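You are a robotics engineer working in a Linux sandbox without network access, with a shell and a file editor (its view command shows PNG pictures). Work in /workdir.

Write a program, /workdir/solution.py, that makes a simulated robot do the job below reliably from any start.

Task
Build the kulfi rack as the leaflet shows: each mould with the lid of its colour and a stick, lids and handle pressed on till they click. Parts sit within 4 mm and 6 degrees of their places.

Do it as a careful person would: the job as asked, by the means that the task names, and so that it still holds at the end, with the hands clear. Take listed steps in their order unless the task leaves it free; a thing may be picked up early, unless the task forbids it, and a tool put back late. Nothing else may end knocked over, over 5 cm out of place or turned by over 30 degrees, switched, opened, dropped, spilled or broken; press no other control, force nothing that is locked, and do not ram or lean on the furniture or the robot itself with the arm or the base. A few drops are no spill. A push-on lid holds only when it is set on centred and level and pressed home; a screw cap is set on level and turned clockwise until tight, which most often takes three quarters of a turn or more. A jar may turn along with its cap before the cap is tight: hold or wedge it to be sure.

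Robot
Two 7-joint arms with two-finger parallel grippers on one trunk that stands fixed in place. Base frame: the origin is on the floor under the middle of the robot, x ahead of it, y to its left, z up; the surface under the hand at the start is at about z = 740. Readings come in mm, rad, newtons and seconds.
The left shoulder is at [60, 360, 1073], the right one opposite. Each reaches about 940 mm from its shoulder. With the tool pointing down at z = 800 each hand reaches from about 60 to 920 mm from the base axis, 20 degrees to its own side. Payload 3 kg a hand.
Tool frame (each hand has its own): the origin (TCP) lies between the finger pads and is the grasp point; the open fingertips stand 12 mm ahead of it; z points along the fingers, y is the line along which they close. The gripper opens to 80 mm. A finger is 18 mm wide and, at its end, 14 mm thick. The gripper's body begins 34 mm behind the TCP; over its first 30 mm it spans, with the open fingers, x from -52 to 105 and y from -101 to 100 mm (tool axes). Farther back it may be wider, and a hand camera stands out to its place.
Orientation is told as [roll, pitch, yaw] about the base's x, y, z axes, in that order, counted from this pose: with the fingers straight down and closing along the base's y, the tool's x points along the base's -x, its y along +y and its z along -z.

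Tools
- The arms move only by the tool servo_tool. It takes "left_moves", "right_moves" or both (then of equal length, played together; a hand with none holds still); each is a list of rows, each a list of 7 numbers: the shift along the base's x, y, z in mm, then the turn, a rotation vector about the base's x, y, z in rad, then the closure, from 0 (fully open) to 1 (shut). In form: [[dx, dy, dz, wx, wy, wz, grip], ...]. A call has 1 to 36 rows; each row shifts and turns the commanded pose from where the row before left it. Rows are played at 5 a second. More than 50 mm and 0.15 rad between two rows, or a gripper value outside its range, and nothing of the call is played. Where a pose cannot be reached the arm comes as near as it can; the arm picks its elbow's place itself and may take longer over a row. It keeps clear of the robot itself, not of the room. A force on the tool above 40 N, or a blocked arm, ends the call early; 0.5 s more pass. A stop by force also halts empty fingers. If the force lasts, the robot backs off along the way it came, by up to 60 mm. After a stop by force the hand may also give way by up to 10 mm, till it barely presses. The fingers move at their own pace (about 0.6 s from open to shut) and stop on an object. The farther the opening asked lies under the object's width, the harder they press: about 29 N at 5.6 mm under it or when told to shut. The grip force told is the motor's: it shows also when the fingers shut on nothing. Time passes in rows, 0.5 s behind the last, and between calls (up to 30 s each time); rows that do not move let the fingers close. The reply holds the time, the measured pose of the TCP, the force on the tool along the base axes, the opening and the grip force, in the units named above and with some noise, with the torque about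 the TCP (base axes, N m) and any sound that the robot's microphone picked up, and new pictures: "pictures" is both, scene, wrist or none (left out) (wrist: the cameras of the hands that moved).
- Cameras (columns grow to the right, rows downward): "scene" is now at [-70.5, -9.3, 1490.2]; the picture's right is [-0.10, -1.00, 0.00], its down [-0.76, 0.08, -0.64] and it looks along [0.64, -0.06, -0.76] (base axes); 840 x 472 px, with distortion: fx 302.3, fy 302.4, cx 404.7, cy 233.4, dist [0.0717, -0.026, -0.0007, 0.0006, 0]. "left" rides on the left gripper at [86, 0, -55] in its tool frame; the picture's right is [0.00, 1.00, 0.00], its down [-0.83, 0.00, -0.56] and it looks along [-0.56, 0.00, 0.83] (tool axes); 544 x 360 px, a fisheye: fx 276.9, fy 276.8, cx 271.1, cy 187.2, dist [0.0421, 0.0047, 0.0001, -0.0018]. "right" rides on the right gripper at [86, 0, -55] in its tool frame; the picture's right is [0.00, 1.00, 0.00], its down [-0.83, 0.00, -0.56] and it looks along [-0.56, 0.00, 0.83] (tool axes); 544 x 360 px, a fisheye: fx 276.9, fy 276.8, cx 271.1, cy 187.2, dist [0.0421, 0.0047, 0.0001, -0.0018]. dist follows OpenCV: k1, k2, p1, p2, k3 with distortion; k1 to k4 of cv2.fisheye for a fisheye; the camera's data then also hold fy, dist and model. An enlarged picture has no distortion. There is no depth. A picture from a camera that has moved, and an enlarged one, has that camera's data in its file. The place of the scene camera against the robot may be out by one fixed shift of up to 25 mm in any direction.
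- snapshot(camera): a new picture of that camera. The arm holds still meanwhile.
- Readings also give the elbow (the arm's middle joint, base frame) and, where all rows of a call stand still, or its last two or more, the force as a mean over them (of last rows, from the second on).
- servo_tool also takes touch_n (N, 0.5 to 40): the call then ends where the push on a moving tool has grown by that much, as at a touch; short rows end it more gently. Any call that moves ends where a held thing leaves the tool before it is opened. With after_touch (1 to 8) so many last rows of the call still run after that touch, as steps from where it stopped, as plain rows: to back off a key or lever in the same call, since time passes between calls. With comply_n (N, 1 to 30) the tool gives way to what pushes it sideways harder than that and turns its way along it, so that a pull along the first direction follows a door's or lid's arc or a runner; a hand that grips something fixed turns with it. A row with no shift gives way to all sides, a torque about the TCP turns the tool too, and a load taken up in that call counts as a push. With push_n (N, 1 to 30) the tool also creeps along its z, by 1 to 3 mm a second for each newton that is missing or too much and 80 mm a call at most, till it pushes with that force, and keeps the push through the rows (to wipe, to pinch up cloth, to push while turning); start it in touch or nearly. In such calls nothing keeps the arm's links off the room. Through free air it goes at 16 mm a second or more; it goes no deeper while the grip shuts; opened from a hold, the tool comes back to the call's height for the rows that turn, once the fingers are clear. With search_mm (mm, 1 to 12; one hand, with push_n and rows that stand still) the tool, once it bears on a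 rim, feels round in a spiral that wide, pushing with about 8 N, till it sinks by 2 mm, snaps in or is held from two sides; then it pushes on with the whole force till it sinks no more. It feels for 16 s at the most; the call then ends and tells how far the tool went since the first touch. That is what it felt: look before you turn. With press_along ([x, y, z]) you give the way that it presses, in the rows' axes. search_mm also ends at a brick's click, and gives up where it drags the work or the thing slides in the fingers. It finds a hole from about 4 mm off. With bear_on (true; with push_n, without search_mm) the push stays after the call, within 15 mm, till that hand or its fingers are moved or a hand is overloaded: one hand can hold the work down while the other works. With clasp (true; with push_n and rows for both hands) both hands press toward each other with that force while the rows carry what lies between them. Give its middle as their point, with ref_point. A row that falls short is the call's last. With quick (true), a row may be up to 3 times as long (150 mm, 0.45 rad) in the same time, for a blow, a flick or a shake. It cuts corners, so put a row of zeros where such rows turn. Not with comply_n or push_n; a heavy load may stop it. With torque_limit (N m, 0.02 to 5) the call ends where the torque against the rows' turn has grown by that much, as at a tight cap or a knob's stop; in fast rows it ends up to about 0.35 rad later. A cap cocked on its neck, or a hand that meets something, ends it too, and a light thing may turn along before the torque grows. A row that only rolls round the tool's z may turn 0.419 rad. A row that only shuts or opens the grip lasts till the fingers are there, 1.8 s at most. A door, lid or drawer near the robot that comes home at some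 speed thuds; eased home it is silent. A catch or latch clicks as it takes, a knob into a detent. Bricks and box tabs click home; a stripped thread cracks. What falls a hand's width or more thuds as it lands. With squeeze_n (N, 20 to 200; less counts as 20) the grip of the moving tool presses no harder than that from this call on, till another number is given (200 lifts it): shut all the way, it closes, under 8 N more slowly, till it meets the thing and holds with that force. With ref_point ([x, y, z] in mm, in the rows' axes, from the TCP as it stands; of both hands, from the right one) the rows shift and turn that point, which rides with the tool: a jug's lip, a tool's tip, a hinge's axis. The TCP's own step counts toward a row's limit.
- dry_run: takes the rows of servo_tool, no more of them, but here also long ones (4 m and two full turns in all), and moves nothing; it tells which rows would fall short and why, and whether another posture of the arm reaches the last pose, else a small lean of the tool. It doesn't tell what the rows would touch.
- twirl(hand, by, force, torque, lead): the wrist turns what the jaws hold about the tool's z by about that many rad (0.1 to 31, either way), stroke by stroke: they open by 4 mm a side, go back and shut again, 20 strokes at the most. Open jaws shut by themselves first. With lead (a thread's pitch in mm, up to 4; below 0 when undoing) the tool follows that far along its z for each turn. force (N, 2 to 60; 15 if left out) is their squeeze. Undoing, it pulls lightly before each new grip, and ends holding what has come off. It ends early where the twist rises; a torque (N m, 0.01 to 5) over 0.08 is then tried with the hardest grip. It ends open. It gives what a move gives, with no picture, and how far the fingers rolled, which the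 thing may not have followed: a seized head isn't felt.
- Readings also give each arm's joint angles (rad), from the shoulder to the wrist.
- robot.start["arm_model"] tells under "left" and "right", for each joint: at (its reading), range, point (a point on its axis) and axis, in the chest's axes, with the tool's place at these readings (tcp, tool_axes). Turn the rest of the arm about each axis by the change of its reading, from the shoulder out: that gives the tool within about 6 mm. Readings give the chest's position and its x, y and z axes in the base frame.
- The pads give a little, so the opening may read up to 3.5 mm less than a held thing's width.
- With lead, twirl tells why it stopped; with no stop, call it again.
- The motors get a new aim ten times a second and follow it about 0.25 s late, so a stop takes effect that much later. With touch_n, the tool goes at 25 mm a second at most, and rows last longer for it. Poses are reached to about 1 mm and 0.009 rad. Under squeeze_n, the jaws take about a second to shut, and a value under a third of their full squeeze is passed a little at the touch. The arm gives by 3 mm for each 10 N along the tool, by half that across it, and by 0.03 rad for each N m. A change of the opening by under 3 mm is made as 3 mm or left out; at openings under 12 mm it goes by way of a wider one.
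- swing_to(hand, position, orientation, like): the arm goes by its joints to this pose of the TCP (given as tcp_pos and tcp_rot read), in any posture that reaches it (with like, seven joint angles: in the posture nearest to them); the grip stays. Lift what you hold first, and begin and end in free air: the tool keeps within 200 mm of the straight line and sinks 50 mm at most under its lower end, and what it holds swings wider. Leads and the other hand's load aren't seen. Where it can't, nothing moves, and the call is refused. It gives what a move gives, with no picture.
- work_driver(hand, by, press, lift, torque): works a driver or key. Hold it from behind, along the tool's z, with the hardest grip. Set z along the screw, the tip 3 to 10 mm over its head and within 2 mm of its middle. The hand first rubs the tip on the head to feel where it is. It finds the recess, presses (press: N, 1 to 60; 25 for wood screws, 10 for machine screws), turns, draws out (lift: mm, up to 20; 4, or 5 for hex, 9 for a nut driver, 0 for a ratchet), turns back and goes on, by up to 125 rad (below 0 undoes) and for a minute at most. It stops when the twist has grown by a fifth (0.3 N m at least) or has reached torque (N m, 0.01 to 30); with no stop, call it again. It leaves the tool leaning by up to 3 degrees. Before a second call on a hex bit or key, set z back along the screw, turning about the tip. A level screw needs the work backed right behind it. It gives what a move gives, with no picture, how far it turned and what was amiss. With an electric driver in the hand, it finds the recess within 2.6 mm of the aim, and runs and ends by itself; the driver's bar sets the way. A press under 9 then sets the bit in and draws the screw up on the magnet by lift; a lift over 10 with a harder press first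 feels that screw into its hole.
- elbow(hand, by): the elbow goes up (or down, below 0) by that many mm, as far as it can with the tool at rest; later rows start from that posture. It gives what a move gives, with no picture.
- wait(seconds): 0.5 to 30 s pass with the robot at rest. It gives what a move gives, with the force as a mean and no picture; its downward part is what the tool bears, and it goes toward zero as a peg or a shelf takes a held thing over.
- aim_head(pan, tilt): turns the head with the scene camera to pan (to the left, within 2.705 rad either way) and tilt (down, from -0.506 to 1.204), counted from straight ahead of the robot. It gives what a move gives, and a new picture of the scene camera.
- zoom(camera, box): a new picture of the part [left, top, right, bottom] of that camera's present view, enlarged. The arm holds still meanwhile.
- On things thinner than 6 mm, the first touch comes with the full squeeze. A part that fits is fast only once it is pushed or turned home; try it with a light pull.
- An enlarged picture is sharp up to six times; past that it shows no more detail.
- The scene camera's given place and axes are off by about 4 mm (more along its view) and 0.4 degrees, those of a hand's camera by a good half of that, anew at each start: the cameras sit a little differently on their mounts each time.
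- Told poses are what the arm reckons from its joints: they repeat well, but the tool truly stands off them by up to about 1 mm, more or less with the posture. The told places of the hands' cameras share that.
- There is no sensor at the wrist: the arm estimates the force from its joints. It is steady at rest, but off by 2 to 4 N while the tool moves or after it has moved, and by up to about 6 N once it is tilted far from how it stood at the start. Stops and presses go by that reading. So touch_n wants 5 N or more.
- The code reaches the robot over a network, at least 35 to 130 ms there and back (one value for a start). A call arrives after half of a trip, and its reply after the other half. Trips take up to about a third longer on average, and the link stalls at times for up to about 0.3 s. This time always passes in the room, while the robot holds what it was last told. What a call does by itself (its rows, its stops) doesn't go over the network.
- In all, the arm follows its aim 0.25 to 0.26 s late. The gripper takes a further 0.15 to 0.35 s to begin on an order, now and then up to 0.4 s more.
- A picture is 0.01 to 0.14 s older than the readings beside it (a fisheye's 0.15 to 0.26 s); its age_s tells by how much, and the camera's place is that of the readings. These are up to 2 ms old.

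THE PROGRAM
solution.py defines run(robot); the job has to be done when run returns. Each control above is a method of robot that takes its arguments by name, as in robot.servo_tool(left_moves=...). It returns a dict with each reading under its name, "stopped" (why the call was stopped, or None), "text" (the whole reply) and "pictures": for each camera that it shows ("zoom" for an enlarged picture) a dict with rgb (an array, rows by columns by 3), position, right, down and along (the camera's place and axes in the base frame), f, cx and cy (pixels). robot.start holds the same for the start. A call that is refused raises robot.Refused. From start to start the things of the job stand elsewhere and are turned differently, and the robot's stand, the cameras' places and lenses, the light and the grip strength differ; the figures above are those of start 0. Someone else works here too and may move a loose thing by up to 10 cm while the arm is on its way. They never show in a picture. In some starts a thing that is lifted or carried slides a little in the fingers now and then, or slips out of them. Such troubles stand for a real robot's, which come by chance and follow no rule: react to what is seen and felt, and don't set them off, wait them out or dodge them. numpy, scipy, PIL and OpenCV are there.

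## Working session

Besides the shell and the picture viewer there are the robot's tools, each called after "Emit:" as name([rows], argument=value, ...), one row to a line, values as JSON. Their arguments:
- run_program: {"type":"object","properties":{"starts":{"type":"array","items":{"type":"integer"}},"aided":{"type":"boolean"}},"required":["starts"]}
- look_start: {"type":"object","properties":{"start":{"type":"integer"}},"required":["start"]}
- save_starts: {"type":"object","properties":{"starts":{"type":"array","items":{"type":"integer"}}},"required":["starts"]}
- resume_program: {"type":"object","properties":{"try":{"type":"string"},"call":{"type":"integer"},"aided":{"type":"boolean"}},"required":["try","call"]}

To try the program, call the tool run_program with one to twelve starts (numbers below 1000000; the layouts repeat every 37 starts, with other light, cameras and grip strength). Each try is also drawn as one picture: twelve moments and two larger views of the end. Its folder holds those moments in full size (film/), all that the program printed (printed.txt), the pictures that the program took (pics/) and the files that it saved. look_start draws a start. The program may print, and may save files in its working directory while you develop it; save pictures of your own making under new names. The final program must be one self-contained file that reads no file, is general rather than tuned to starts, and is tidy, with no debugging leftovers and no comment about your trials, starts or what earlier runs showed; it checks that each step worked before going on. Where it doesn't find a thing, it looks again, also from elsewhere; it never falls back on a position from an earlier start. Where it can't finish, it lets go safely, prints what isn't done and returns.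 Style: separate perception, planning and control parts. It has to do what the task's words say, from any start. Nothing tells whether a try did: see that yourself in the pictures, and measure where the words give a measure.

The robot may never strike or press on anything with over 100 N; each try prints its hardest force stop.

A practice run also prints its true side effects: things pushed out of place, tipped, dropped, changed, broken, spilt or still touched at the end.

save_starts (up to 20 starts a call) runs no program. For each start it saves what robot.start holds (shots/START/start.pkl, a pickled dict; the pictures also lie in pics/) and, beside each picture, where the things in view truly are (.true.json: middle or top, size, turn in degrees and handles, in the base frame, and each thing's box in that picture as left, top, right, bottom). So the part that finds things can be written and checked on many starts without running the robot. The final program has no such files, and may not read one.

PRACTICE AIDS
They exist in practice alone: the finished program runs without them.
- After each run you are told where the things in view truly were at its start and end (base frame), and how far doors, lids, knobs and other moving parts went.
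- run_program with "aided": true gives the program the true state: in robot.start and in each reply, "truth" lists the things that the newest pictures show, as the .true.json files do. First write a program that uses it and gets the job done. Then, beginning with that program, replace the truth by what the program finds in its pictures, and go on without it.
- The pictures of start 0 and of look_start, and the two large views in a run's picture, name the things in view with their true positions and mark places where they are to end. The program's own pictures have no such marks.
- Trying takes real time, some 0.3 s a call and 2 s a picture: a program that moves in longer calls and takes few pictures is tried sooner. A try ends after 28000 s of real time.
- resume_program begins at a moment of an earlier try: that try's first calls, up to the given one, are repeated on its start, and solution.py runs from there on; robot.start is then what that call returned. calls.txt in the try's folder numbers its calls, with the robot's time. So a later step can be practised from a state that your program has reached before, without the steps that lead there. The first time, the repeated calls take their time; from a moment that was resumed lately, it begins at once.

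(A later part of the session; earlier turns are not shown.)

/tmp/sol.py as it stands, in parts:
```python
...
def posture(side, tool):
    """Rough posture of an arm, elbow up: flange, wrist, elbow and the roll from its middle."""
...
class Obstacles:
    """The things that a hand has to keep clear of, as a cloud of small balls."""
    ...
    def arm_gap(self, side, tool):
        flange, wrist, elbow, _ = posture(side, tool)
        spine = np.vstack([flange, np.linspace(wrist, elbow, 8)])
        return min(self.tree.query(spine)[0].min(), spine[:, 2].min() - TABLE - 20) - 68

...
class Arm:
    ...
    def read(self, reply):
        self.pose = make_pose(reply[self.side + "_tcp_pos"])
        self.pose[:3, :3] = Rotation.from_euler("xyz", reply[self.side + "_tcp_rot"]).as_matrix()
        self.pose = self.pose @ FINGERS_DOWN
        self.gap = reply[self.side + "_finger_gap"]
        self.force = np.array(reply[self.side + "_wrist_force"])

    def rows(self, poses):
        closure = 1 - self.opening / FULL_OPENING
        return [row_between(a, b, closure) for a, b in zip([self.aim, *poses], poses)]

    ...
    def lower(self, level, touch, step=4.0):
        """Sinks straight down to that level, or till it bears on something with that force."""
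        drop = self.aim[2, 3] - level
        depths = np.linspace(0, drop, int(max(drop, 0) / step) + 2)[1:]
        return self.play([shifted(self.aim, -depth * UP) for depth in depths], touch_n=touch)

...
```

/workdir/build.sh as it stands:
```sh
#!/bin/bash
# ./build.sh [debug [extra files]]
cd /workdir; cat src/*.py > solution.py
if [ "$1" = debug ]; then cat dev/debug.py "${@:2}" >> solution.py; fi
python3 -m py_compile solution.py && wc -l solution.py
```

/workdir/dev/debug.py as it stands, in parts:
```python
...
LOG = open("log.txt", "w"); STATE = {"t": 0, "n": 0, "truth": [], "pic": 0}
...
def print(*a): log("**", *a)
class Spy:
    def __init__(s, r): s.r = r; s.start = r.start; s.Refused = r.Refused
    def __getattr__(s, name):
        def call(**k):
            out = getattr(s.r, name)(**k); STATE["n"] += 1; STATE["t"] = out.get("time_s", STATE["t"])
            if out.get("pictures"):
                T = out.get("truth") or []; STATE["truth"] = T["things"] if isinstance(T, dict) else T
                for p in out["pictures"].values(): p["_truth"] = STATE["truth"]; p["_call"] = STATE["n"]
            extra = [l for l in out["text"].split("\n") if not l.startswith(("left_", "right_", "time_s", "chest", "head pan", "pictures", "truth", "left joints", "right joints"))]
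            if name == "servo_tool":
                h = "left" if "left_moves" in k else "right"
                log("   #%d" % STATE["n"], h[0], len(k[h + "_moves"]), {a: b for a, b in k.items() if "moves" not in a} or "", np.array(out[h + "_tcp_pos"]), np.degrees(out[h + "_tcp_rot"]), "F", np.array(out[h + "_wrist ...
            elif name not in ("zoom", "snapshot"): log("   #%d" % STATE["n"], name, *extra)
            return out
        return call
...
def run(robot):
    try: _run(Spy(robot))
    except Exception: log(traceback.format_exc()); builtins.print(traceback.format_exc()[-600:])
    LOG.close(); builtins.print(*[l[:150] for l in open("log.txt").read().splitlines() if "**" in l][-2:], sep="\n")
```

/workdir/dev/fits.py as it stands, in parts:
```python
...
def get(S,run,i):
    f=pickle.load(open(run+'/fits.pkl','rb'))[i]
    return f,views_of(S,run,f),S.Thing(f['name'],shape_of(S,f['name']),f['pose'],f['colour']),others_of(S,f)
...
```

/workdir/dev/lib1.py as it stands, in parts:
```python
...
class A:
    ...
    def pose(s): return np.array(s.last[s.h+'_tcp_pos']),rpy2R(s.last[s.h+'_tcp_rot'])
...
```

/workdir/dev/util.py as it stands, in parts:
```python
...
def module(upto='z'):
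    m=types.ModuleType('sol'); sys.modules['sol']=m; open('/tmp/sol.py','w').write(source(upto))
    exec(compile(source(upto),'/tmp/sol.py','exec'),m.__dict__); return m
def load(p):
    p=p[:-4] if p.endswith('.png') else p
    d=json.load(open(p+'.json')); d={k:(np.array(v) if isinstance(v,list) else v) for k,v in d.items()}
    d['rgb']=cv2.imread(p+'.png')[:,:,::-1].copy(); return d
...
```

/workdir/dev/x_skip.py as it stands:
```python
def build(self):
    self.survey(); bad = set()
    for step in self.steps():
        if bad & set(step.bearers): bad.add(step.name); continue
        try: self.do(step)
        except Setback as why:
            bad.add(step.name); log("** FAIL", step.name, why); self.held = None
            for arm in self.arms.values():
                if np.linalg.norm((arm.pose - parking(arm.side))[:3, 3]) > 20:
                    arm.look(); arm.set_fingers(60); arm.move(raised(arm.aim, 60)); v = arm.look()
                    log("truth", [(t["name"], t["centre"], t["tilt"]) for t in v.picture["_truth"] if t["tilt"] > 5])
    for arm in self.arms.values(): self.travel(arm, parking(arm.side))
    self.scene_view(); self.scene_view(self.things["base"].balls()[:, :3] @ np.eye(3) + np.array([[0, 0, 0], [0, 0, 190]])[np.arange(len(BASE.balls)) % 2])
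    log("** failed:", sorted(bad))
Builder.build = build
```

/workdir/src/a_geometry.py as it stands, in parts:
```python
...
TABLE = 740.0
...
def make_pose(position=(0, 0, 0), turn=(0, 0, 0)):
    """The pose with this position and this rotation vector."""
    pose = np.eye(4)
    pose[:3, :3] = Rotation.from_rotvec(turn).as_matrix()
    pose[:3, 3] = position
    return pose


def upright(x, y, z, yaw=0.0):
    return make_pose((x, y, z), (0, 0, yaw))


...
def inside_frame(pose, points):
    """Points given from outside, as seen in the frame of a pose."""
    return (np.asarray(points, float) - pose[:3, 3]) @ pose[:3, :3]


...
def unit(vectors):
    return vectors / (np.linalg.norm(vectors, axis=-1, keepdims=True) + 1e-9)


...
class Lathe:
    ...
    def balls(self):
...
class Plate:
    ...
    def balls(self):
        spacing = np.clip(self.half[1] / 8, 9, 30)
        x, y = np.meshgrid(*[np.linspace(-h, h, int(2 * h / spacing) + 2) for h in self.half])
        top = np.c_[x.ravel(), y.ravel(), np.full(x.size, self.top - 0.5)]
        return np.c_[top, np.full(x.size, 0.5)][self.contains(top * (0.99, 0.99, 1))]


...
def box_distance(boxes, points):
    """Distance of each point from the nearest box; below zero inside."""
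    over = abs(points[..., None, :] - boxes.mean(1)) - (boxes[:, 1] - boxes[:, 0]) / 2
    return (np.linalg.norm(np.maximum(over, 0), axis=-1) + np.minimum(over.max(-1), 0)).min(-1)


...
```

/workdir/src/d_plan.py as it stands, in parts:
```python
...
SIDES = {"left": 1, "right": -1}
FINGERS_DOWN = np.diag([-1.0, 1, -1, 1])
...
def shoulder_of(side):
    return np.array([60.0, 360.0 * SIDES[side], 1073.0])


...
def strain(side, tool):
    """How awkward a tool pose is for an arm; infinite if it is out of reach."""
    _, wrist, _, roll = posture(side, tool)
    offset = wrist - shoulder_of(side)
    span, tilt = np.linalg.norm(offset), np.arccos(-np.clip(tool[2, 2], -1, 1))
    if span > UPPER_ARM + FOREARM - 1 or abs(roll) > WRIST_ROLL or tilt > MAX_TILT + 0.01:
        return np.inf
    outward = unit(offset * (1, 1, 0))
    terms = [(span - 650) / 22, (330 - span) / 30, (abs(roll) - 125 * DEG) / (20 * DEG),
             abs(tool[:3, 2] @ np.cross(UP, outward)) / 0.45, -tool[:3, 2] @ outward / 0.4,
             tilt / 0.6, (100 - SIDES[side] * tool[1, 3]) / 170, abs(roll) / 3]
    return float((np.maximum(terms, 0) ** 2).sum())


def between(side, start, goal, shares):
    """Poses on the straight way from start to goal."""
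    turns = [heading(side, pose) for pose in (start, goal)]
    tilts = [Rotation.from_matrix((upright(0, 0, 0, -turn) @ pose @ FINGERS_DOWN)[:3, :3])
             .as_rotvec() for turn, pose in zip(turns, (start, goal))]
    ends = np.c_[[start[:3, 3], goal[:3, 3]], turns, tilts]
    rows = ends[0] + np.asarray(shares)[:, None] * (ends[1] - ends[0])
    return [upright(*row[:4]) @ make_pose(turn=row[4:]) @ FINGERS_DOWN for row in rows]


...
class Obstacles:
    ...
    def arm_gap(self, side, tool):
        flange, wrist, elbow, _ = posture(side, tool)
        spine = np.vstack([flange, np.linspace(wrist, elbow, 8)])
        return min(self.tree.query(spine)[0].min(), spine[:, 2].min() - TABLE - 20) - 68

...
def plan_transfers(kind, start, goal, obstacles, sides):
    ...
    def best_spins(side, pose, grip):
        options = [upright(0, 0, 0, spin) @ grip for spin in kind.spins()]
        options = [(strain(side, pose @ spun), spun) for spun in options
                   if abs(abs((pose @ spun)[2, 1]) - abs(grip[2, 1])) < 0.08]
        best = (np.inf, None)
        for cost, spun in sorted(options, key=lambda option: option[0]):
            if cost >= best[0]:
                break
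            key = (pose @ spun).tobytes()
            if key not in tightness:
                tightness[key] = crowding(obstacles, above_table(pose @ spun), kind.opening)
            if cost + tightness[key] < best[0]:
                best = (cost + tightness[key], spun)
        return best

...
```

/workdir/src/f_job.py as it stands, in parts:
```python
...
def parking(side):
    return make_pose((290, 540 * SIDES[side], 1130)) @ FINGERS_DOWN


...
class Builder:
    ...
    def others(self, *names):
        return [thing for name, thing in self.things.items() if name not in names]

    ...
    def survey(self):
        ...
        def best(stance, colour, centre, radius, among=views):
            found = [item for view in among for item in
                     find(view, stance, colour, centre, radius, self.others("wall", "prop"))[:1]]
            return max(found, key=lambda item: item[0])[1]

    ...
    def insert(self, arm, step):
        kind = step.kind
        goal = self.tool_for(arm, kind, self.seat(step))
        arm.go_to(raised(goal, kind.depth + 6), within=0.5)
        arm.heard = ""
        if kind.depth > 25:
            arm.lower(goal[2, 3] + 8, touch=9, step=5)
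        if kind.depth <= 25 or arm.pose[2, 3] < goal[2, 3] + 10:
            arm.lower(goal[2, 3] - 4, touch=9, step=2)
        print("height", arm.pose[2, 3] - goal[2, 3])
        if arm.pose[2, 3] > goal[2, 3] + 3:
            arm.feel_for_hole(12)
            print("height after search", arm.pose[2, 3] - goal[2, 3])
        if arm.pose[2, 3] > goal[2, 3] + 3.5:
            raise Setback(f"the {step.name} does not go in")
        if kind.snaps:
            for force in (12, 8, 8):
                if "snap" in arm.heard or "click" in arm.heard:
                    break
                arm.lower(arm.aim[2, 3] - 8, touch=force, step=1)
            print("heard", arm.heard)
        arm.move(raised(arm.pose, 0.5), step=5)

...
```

View /tmp/m.png

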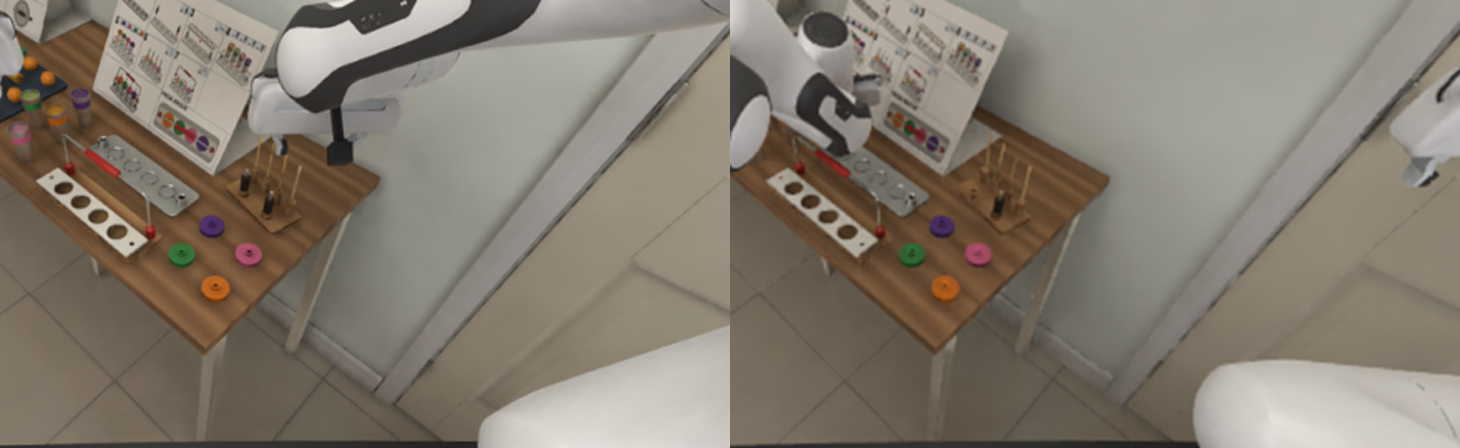

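```bash
cd /workdir/dev; cat > t11.py <<'E'
from fits import *
from scipy.spatial.transform import Rotation as R
S=module(); f,vs,t,o=get(S,'/workdir/runs/017_start2',7)
T=S.make_pose((793.1,153.1,791)); T[:3,:3]=R.from_euler('xyz',[-.3,-29.2,15.5],degrees=True).as_matrix(); T=T@S.FINGERS_DOWN
fl,w,e,roll=S.posture('left',T); print(fl,w,e,np.degrees(roll))
for th in o:
    if isinstance(th,S.Thing):
        ob=S.Obstacles([th]); b=th.balls(); L=S.inside_frame(T,b[:,:3]); d=S.box_distance(S.HAND_BODY,L)-b[:,3]
        if d.min()<90 or ob.arm_gap('left',T)<60: print(th.name,th.pose[:3,3],'hand %.0f'%d.min(),L[d.argmin()],'arm %.0f'%ob.arm_gap('left',T))
E
python3 t11.py; python3 -c "
import pickle
s=pickle.load(open('/workdir/shots/2/start.pkl','rb')); print(s['arm_model']['left']); print([k for k in s])"
```

```text
[695.5  127.16 971.69] [636.17 187.82 948.36] [ 347.93  273.96 1200.92] 102.61188370447196
deck [586.76 161.36 760.  ] hand 51 [136.3   62.71 -46.14] arm 116
handle [618.8  128.34 748.44] hand 10 [ 35.07  80.12 -75.9 ] arm 27
leaflet [847.17  55.48 748.61] hand 57 [ -37.99 -144.29    0.51] arm 120
post 1 [789.53 150.02 795.75] hand -14 [-32.2   -2.68 -64.18] arm 78
orange mould [816.77 246.77 740.23] hand 26 [-40.65  83.76 -15.81] arm 120
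pink mould [753.74 311.55 742.86] hand 40 [-19.04 143.12 -31.14] arm 120
purple mould [873.27 200.22 741.34] hand 54 [-77.76  25.37   4.01] arm 120
{'at': [0.09599, 0.05864, -0.02618, 2.14379, 0.00314, 0.93724, 0.06912], 'range': [[-2.86234, 2.86234], [-1.72788, 1.72788], [-2.86234, 2.86234], [0.10472, 3.03687], [-2.86234, 2.86234], [-0.57596, 3.12414], [-3.64774, 2.07694]], 'point': [[60.0, 360.0, 0.0], [60.0, 360.0, 0.0], [78.5, 358.2, 315.5], [160.6, 352.5, 310.6], [518.4, 327.7, 150.4], [518.4, 327.7, 150.4], [606.3, 321.6, 43.6]], 'axis': [[0.0, 0.0, -1.0], [0.0958, 0.9954, 0.0], [-0.0584, 0.0056, -0.9983], [0.0698, 0.9976, 0.0015], [-0.8051, 0.0554, 0.5906], [0.0679, 0.9977, -0.001], [-0.0017, 0.0012, 1.0]], 'slides': [False, False, False, False, False, False, False], 'tcp': [606.5, 321.5, -56.4], 'tool_axes': [[-1.0, -0.0011, -0.0017], [-0.0011, 1.0, -0.0012], [0.0017, -0.0012, -1.0]]}
['stopped', 'text', 'time_s', 'left_tcp_pos', 'left_tcp_rot', 'left_wrist_force', 'left_wrist_torque', 'left_finger_gap', 'left_finger_force', 'left_joint angles', 'left_elbow', 'right_tcp_pos', 'right_tcp_rot', 'right_wrist_force', 'right_wrist_torque', 'right_finger_gap', 'right_finger_force', 'right_joint angles', 'right_elbow', 'chest position', 'chest axes', 'head pan, tilt', 'pictures', 'arm_model']
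```

```bash
cd /workdir; python3 - <<'E'
p='src/f_job.py'; s=open(p).read()
s=s.replace('''self.others("wall", "prop"))[:1]]''','''self.others("wall", "prop"), 0.2)[:1]]''')
s=s.replace('''            for force in (12, 8, 8):
                if "snap" in arm.heard or "click" in arm.heard:
                    break
                arm.lower(arm.aim[2, 3] - 8, touch=force, step=1)''','''            for force in (20, 28, 34):
                if arm.heard.count("snap") >= len(step.bearers):
                    break
                arm.lower(arm.aim[2, 3] - 4 - 0.35 * force, touch=force, step=1.5)
                print("pressed", force, arm.pose[2, 3] - goal[2, 3], arm.heard)''')
s=s.replace("make_pose((290, 540 * SIDES[side], 1130))","make_pose((310, 560 * SIDES[side], 1150))")
open(p,'w').write(s)
p='src/d_plan.py'; s=open(p).read()
s=s.replace("""        spine = np.vstack([flange, np.linspace(wrist, elbow, 8)])
        return min(self.tree.query(spine)[0].min(), spine[:, 2].min() - TABLE - 20) - 68""","""        hinge = 75 * unit(np.cross(tool[:3, 2], wrist - flange))
        spine = np.vstack([flange, wrist + hinge, wrist - hinge, np.linspace(wrist, elbow, 8)])
        return min(self.tree.query(spine)[0].min(), spine[:, 2].min() - TABLE - 20) - 68""")
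s=s.replace("""            if cost + tightness[key] < best[0]:
                best = (cost + tightness[key], spun)""","""            gap = obstacles.arm_gap(side, pose @ spun)
            cost += tightness[key] + ((max(45 - gap, 0) / 12) ** 2 if gap > 0 else np.inf)
            if cost < best[0]:
                best = (cost, spun)""")
s=s.replace("(330 - span) / 30,","(320 - np.hypot(*offset[:2])) / 30,")
s=s.replace("""    return [upright(*row[:4]) @ make_pose(turn=row[4:]) @ FINGERS_DOWN for row in rows]""","""    radii = np.linalg.norm(ends[:, :2] - shoulder_of(side)[:2], axis=1)
    offsets = rows[:, :2] - shoulder_of(side)[:2]
    least = np.interp(shares, (0, 1), np.minimum(radii, 380))[:, None]
    rows[:, :2] += unit(offsets) * np.maximum(least - np.linalg.norm(offsets, axis=1)[:, None], 0)
    return [upright(*row[:4]) @ make_pose(turn=row[4:]) @ FINGERS_DOWN for row in rows]""")
open(p,'w').write(s)
p='dev/debug.py'; s=open(p).read()
s=s.replace('''            if name == "servo_tool":
''','''            extra = [l.replace("the force on the tool changed by as much as was asked", "TOUCH").split("; the commanded pose")[0] for l in extra if not l.startswith("stops so far")]
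            if name == "servo_tool":
                h = "left" if "left_moves" in k else "right"; JOINTS.append((STATE["n"], h, out[h + "_tcp_pos"], out[h + "_tcp_rot"], out[h + "_joint angles"], out[h + "_elbow"], out[h + "_wrist_torque"], out[h + "_finger_force"]))
''').replace("class Spy:","JOINTS = []\nclass Spy:").replace("    LOG.close();",'    pickle.dump(JOINTS, open("joints.pkl", "wb")); LOG.close();').replace("[-2:], sep","[-1:], sep")
open(p,'w').write(s)
E
./build.sh debug dev/x_skip.py; cat dev/t6.py; python3 - <<'E'
import json, numpy as np
L=json.load(open('/workdir/dev/leaf37.json')); print(str(L)[:200])
E
```

```text
1426 solution.py
from util import *
import time
S=module('d')
def layout(T):
    th={}
    for t in T:
        n=t['name']; c=t['centre']; z=t['foot_top_z'][0]; y=np.radians(t['yaw'])
        if 'base' in n or 'deck' in n:
            if np.sin(y)>0: y+=np.pi
        sh={'base':S.BASE,'post':S.POST,'deck':S.DECK,'mould':S.MOULD,'lid':S.LID,'stick':S.STICK}[n.split()[-1]]
        k=n.split()[-1]; k=n.split()[0]+' '+k if k in('mould','lid') else k
        if k in('post','stick'): k+=str(sum(q.startswith(k) for q in th))
        th[k]=S.Thing(k,sh,S.upright(c[0],c[1],z,y))
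    th['handle']=S.Thing('handle',S.HANDLE,th['deck'].pose@S.make_pose((0,45.5,-11)))
    b=th['base'].pose; v=max([115]+[S.inside_frame(b,t.pose[:3,3])[1]+30 for t in th.values() if abs(S.inside_frame(b,t.pose[:3,3])[0])<170])
    th['leaflet']=S.Thing('l',S.LEAFLET,b@S.make_pose((-25,v,0))); th['back']=S.Thing('b',S.LEAFLET_PROP,th['leaflet'].pose)
    return th
if __name__=='__main__':
  for i in map(int,sys.argv[1:]):
    T=json.load(open(f'/workdir/shots/{i}/pics/000_scene.true.json')); T=T['things'] if isinstance(T,dict) else T
    if len(T)<16:
        for c in('left','right'):
            U=json.load(open(f'/workdir/shots/{i}/pics/000_{c}.true.json')); U=U['things'] if isinstance(U,dict) else U
            T+=[u for u in U if not any(u['centre']==t['centre'] for t in T)]
    try: th=layout(T)
    except KeyError as e: print(i,'missing',e); continue
    th['leaflet'].pose=th['back'].pose=np.array(json.load(open('leaf37.json'))[str(i)])
    th['wall']=S.Thing('w',S.WALL,th['leaflet'].pose@S.make_pose((0,245 if i in (13,33) else 215,0)))
    b=th['base'].pose; at=lambda x,z:b@S.make_pose((x,0,z)); t0=time.time()
    steps=[('post0',S.POSTS,at(-122,10)),('post1',S.POSTS,at(122,10)),('deck',S.DECKS,at(0,58))]+[(c+' mould',S.MOULDS,at(x,10)) for c,x in S.MOULD_PLACES.items()]+[(c+' lid',S.LIDS,at(x,87)) for c,x in S.MOULD_PLACES.items()]+[('stick%d'%k,S.STICKS,at(x,15)) for k,x in enumerate(S.MOULD_PLACES.values())]+[('handle',S.HANDLES,at(0,63))]
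    out=[]; notes=[]
    for n,kind,goal in steps:
        if n not in th: out.append('?'); continue
        obs=S.Obstacles([t for k,t in th.items() if k!=n]); pl=S.plan_transfers(kind,th[n].pose,goal,obs,['left','right'])
        if pl: p=pl[0]; out.append('%s%+d:%.0f'%(p.side[0],round(np.degrees(np.arcsin(-p.pick[2,0]))*-1),p.cost))
        else:
            out.append('XXX'); P=th[n].pose[:3,3]; sd=lambda P:[int(np.linalg.norm((P-S.shoulder_of(s))[:2])) for s in S.SIDES]
            near=sorted((int(np.linalg.norm((t.pose[:3,3]-P)[:2])),k) for k,t in th.items() if k!=n)[:3]
            ok=lambda G:[(s[0],round(np.degrees(np.arcsin(g[2,0])))) for s in S.SIDES for g in kind.grips() if any(S.strain(s,G@S.upright(0,0,0,a)@g)+S.crowding(obs,S.above_table(G@S.upright(0,0,0,a)@g),kind.opening)<1e9 for a in kind.spins())]
            f=lambda L:' '.join('%s%d'%x for x in L)
            notes.append(f'   {i} {n} d{sd(P)} goal{sd(goal[:3,3])} {near} leaf{S.inside_frame(th["leaflet"].pose,P)[:2].round()}\n      pick: {f(ok(th[n].pose))}\n      place: {f(ok(goal))}')
        th[n].pose=goal
    print(i,' '.join(out),'%.0fs'%(time.time()-t0),file=open('/tmp/plans.txt','a')); print(*notes,sep='\n',end='\n'*bool(notes))
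{'0': [[-0.732146686281985, 0.6811326074784135, 0.004427278618520148, 768.7331389933992], [-0.6811449663640515, -0.7321449055463308, -0.0023177746804560525, -141.95491915547012], [0.001662697574337246
```

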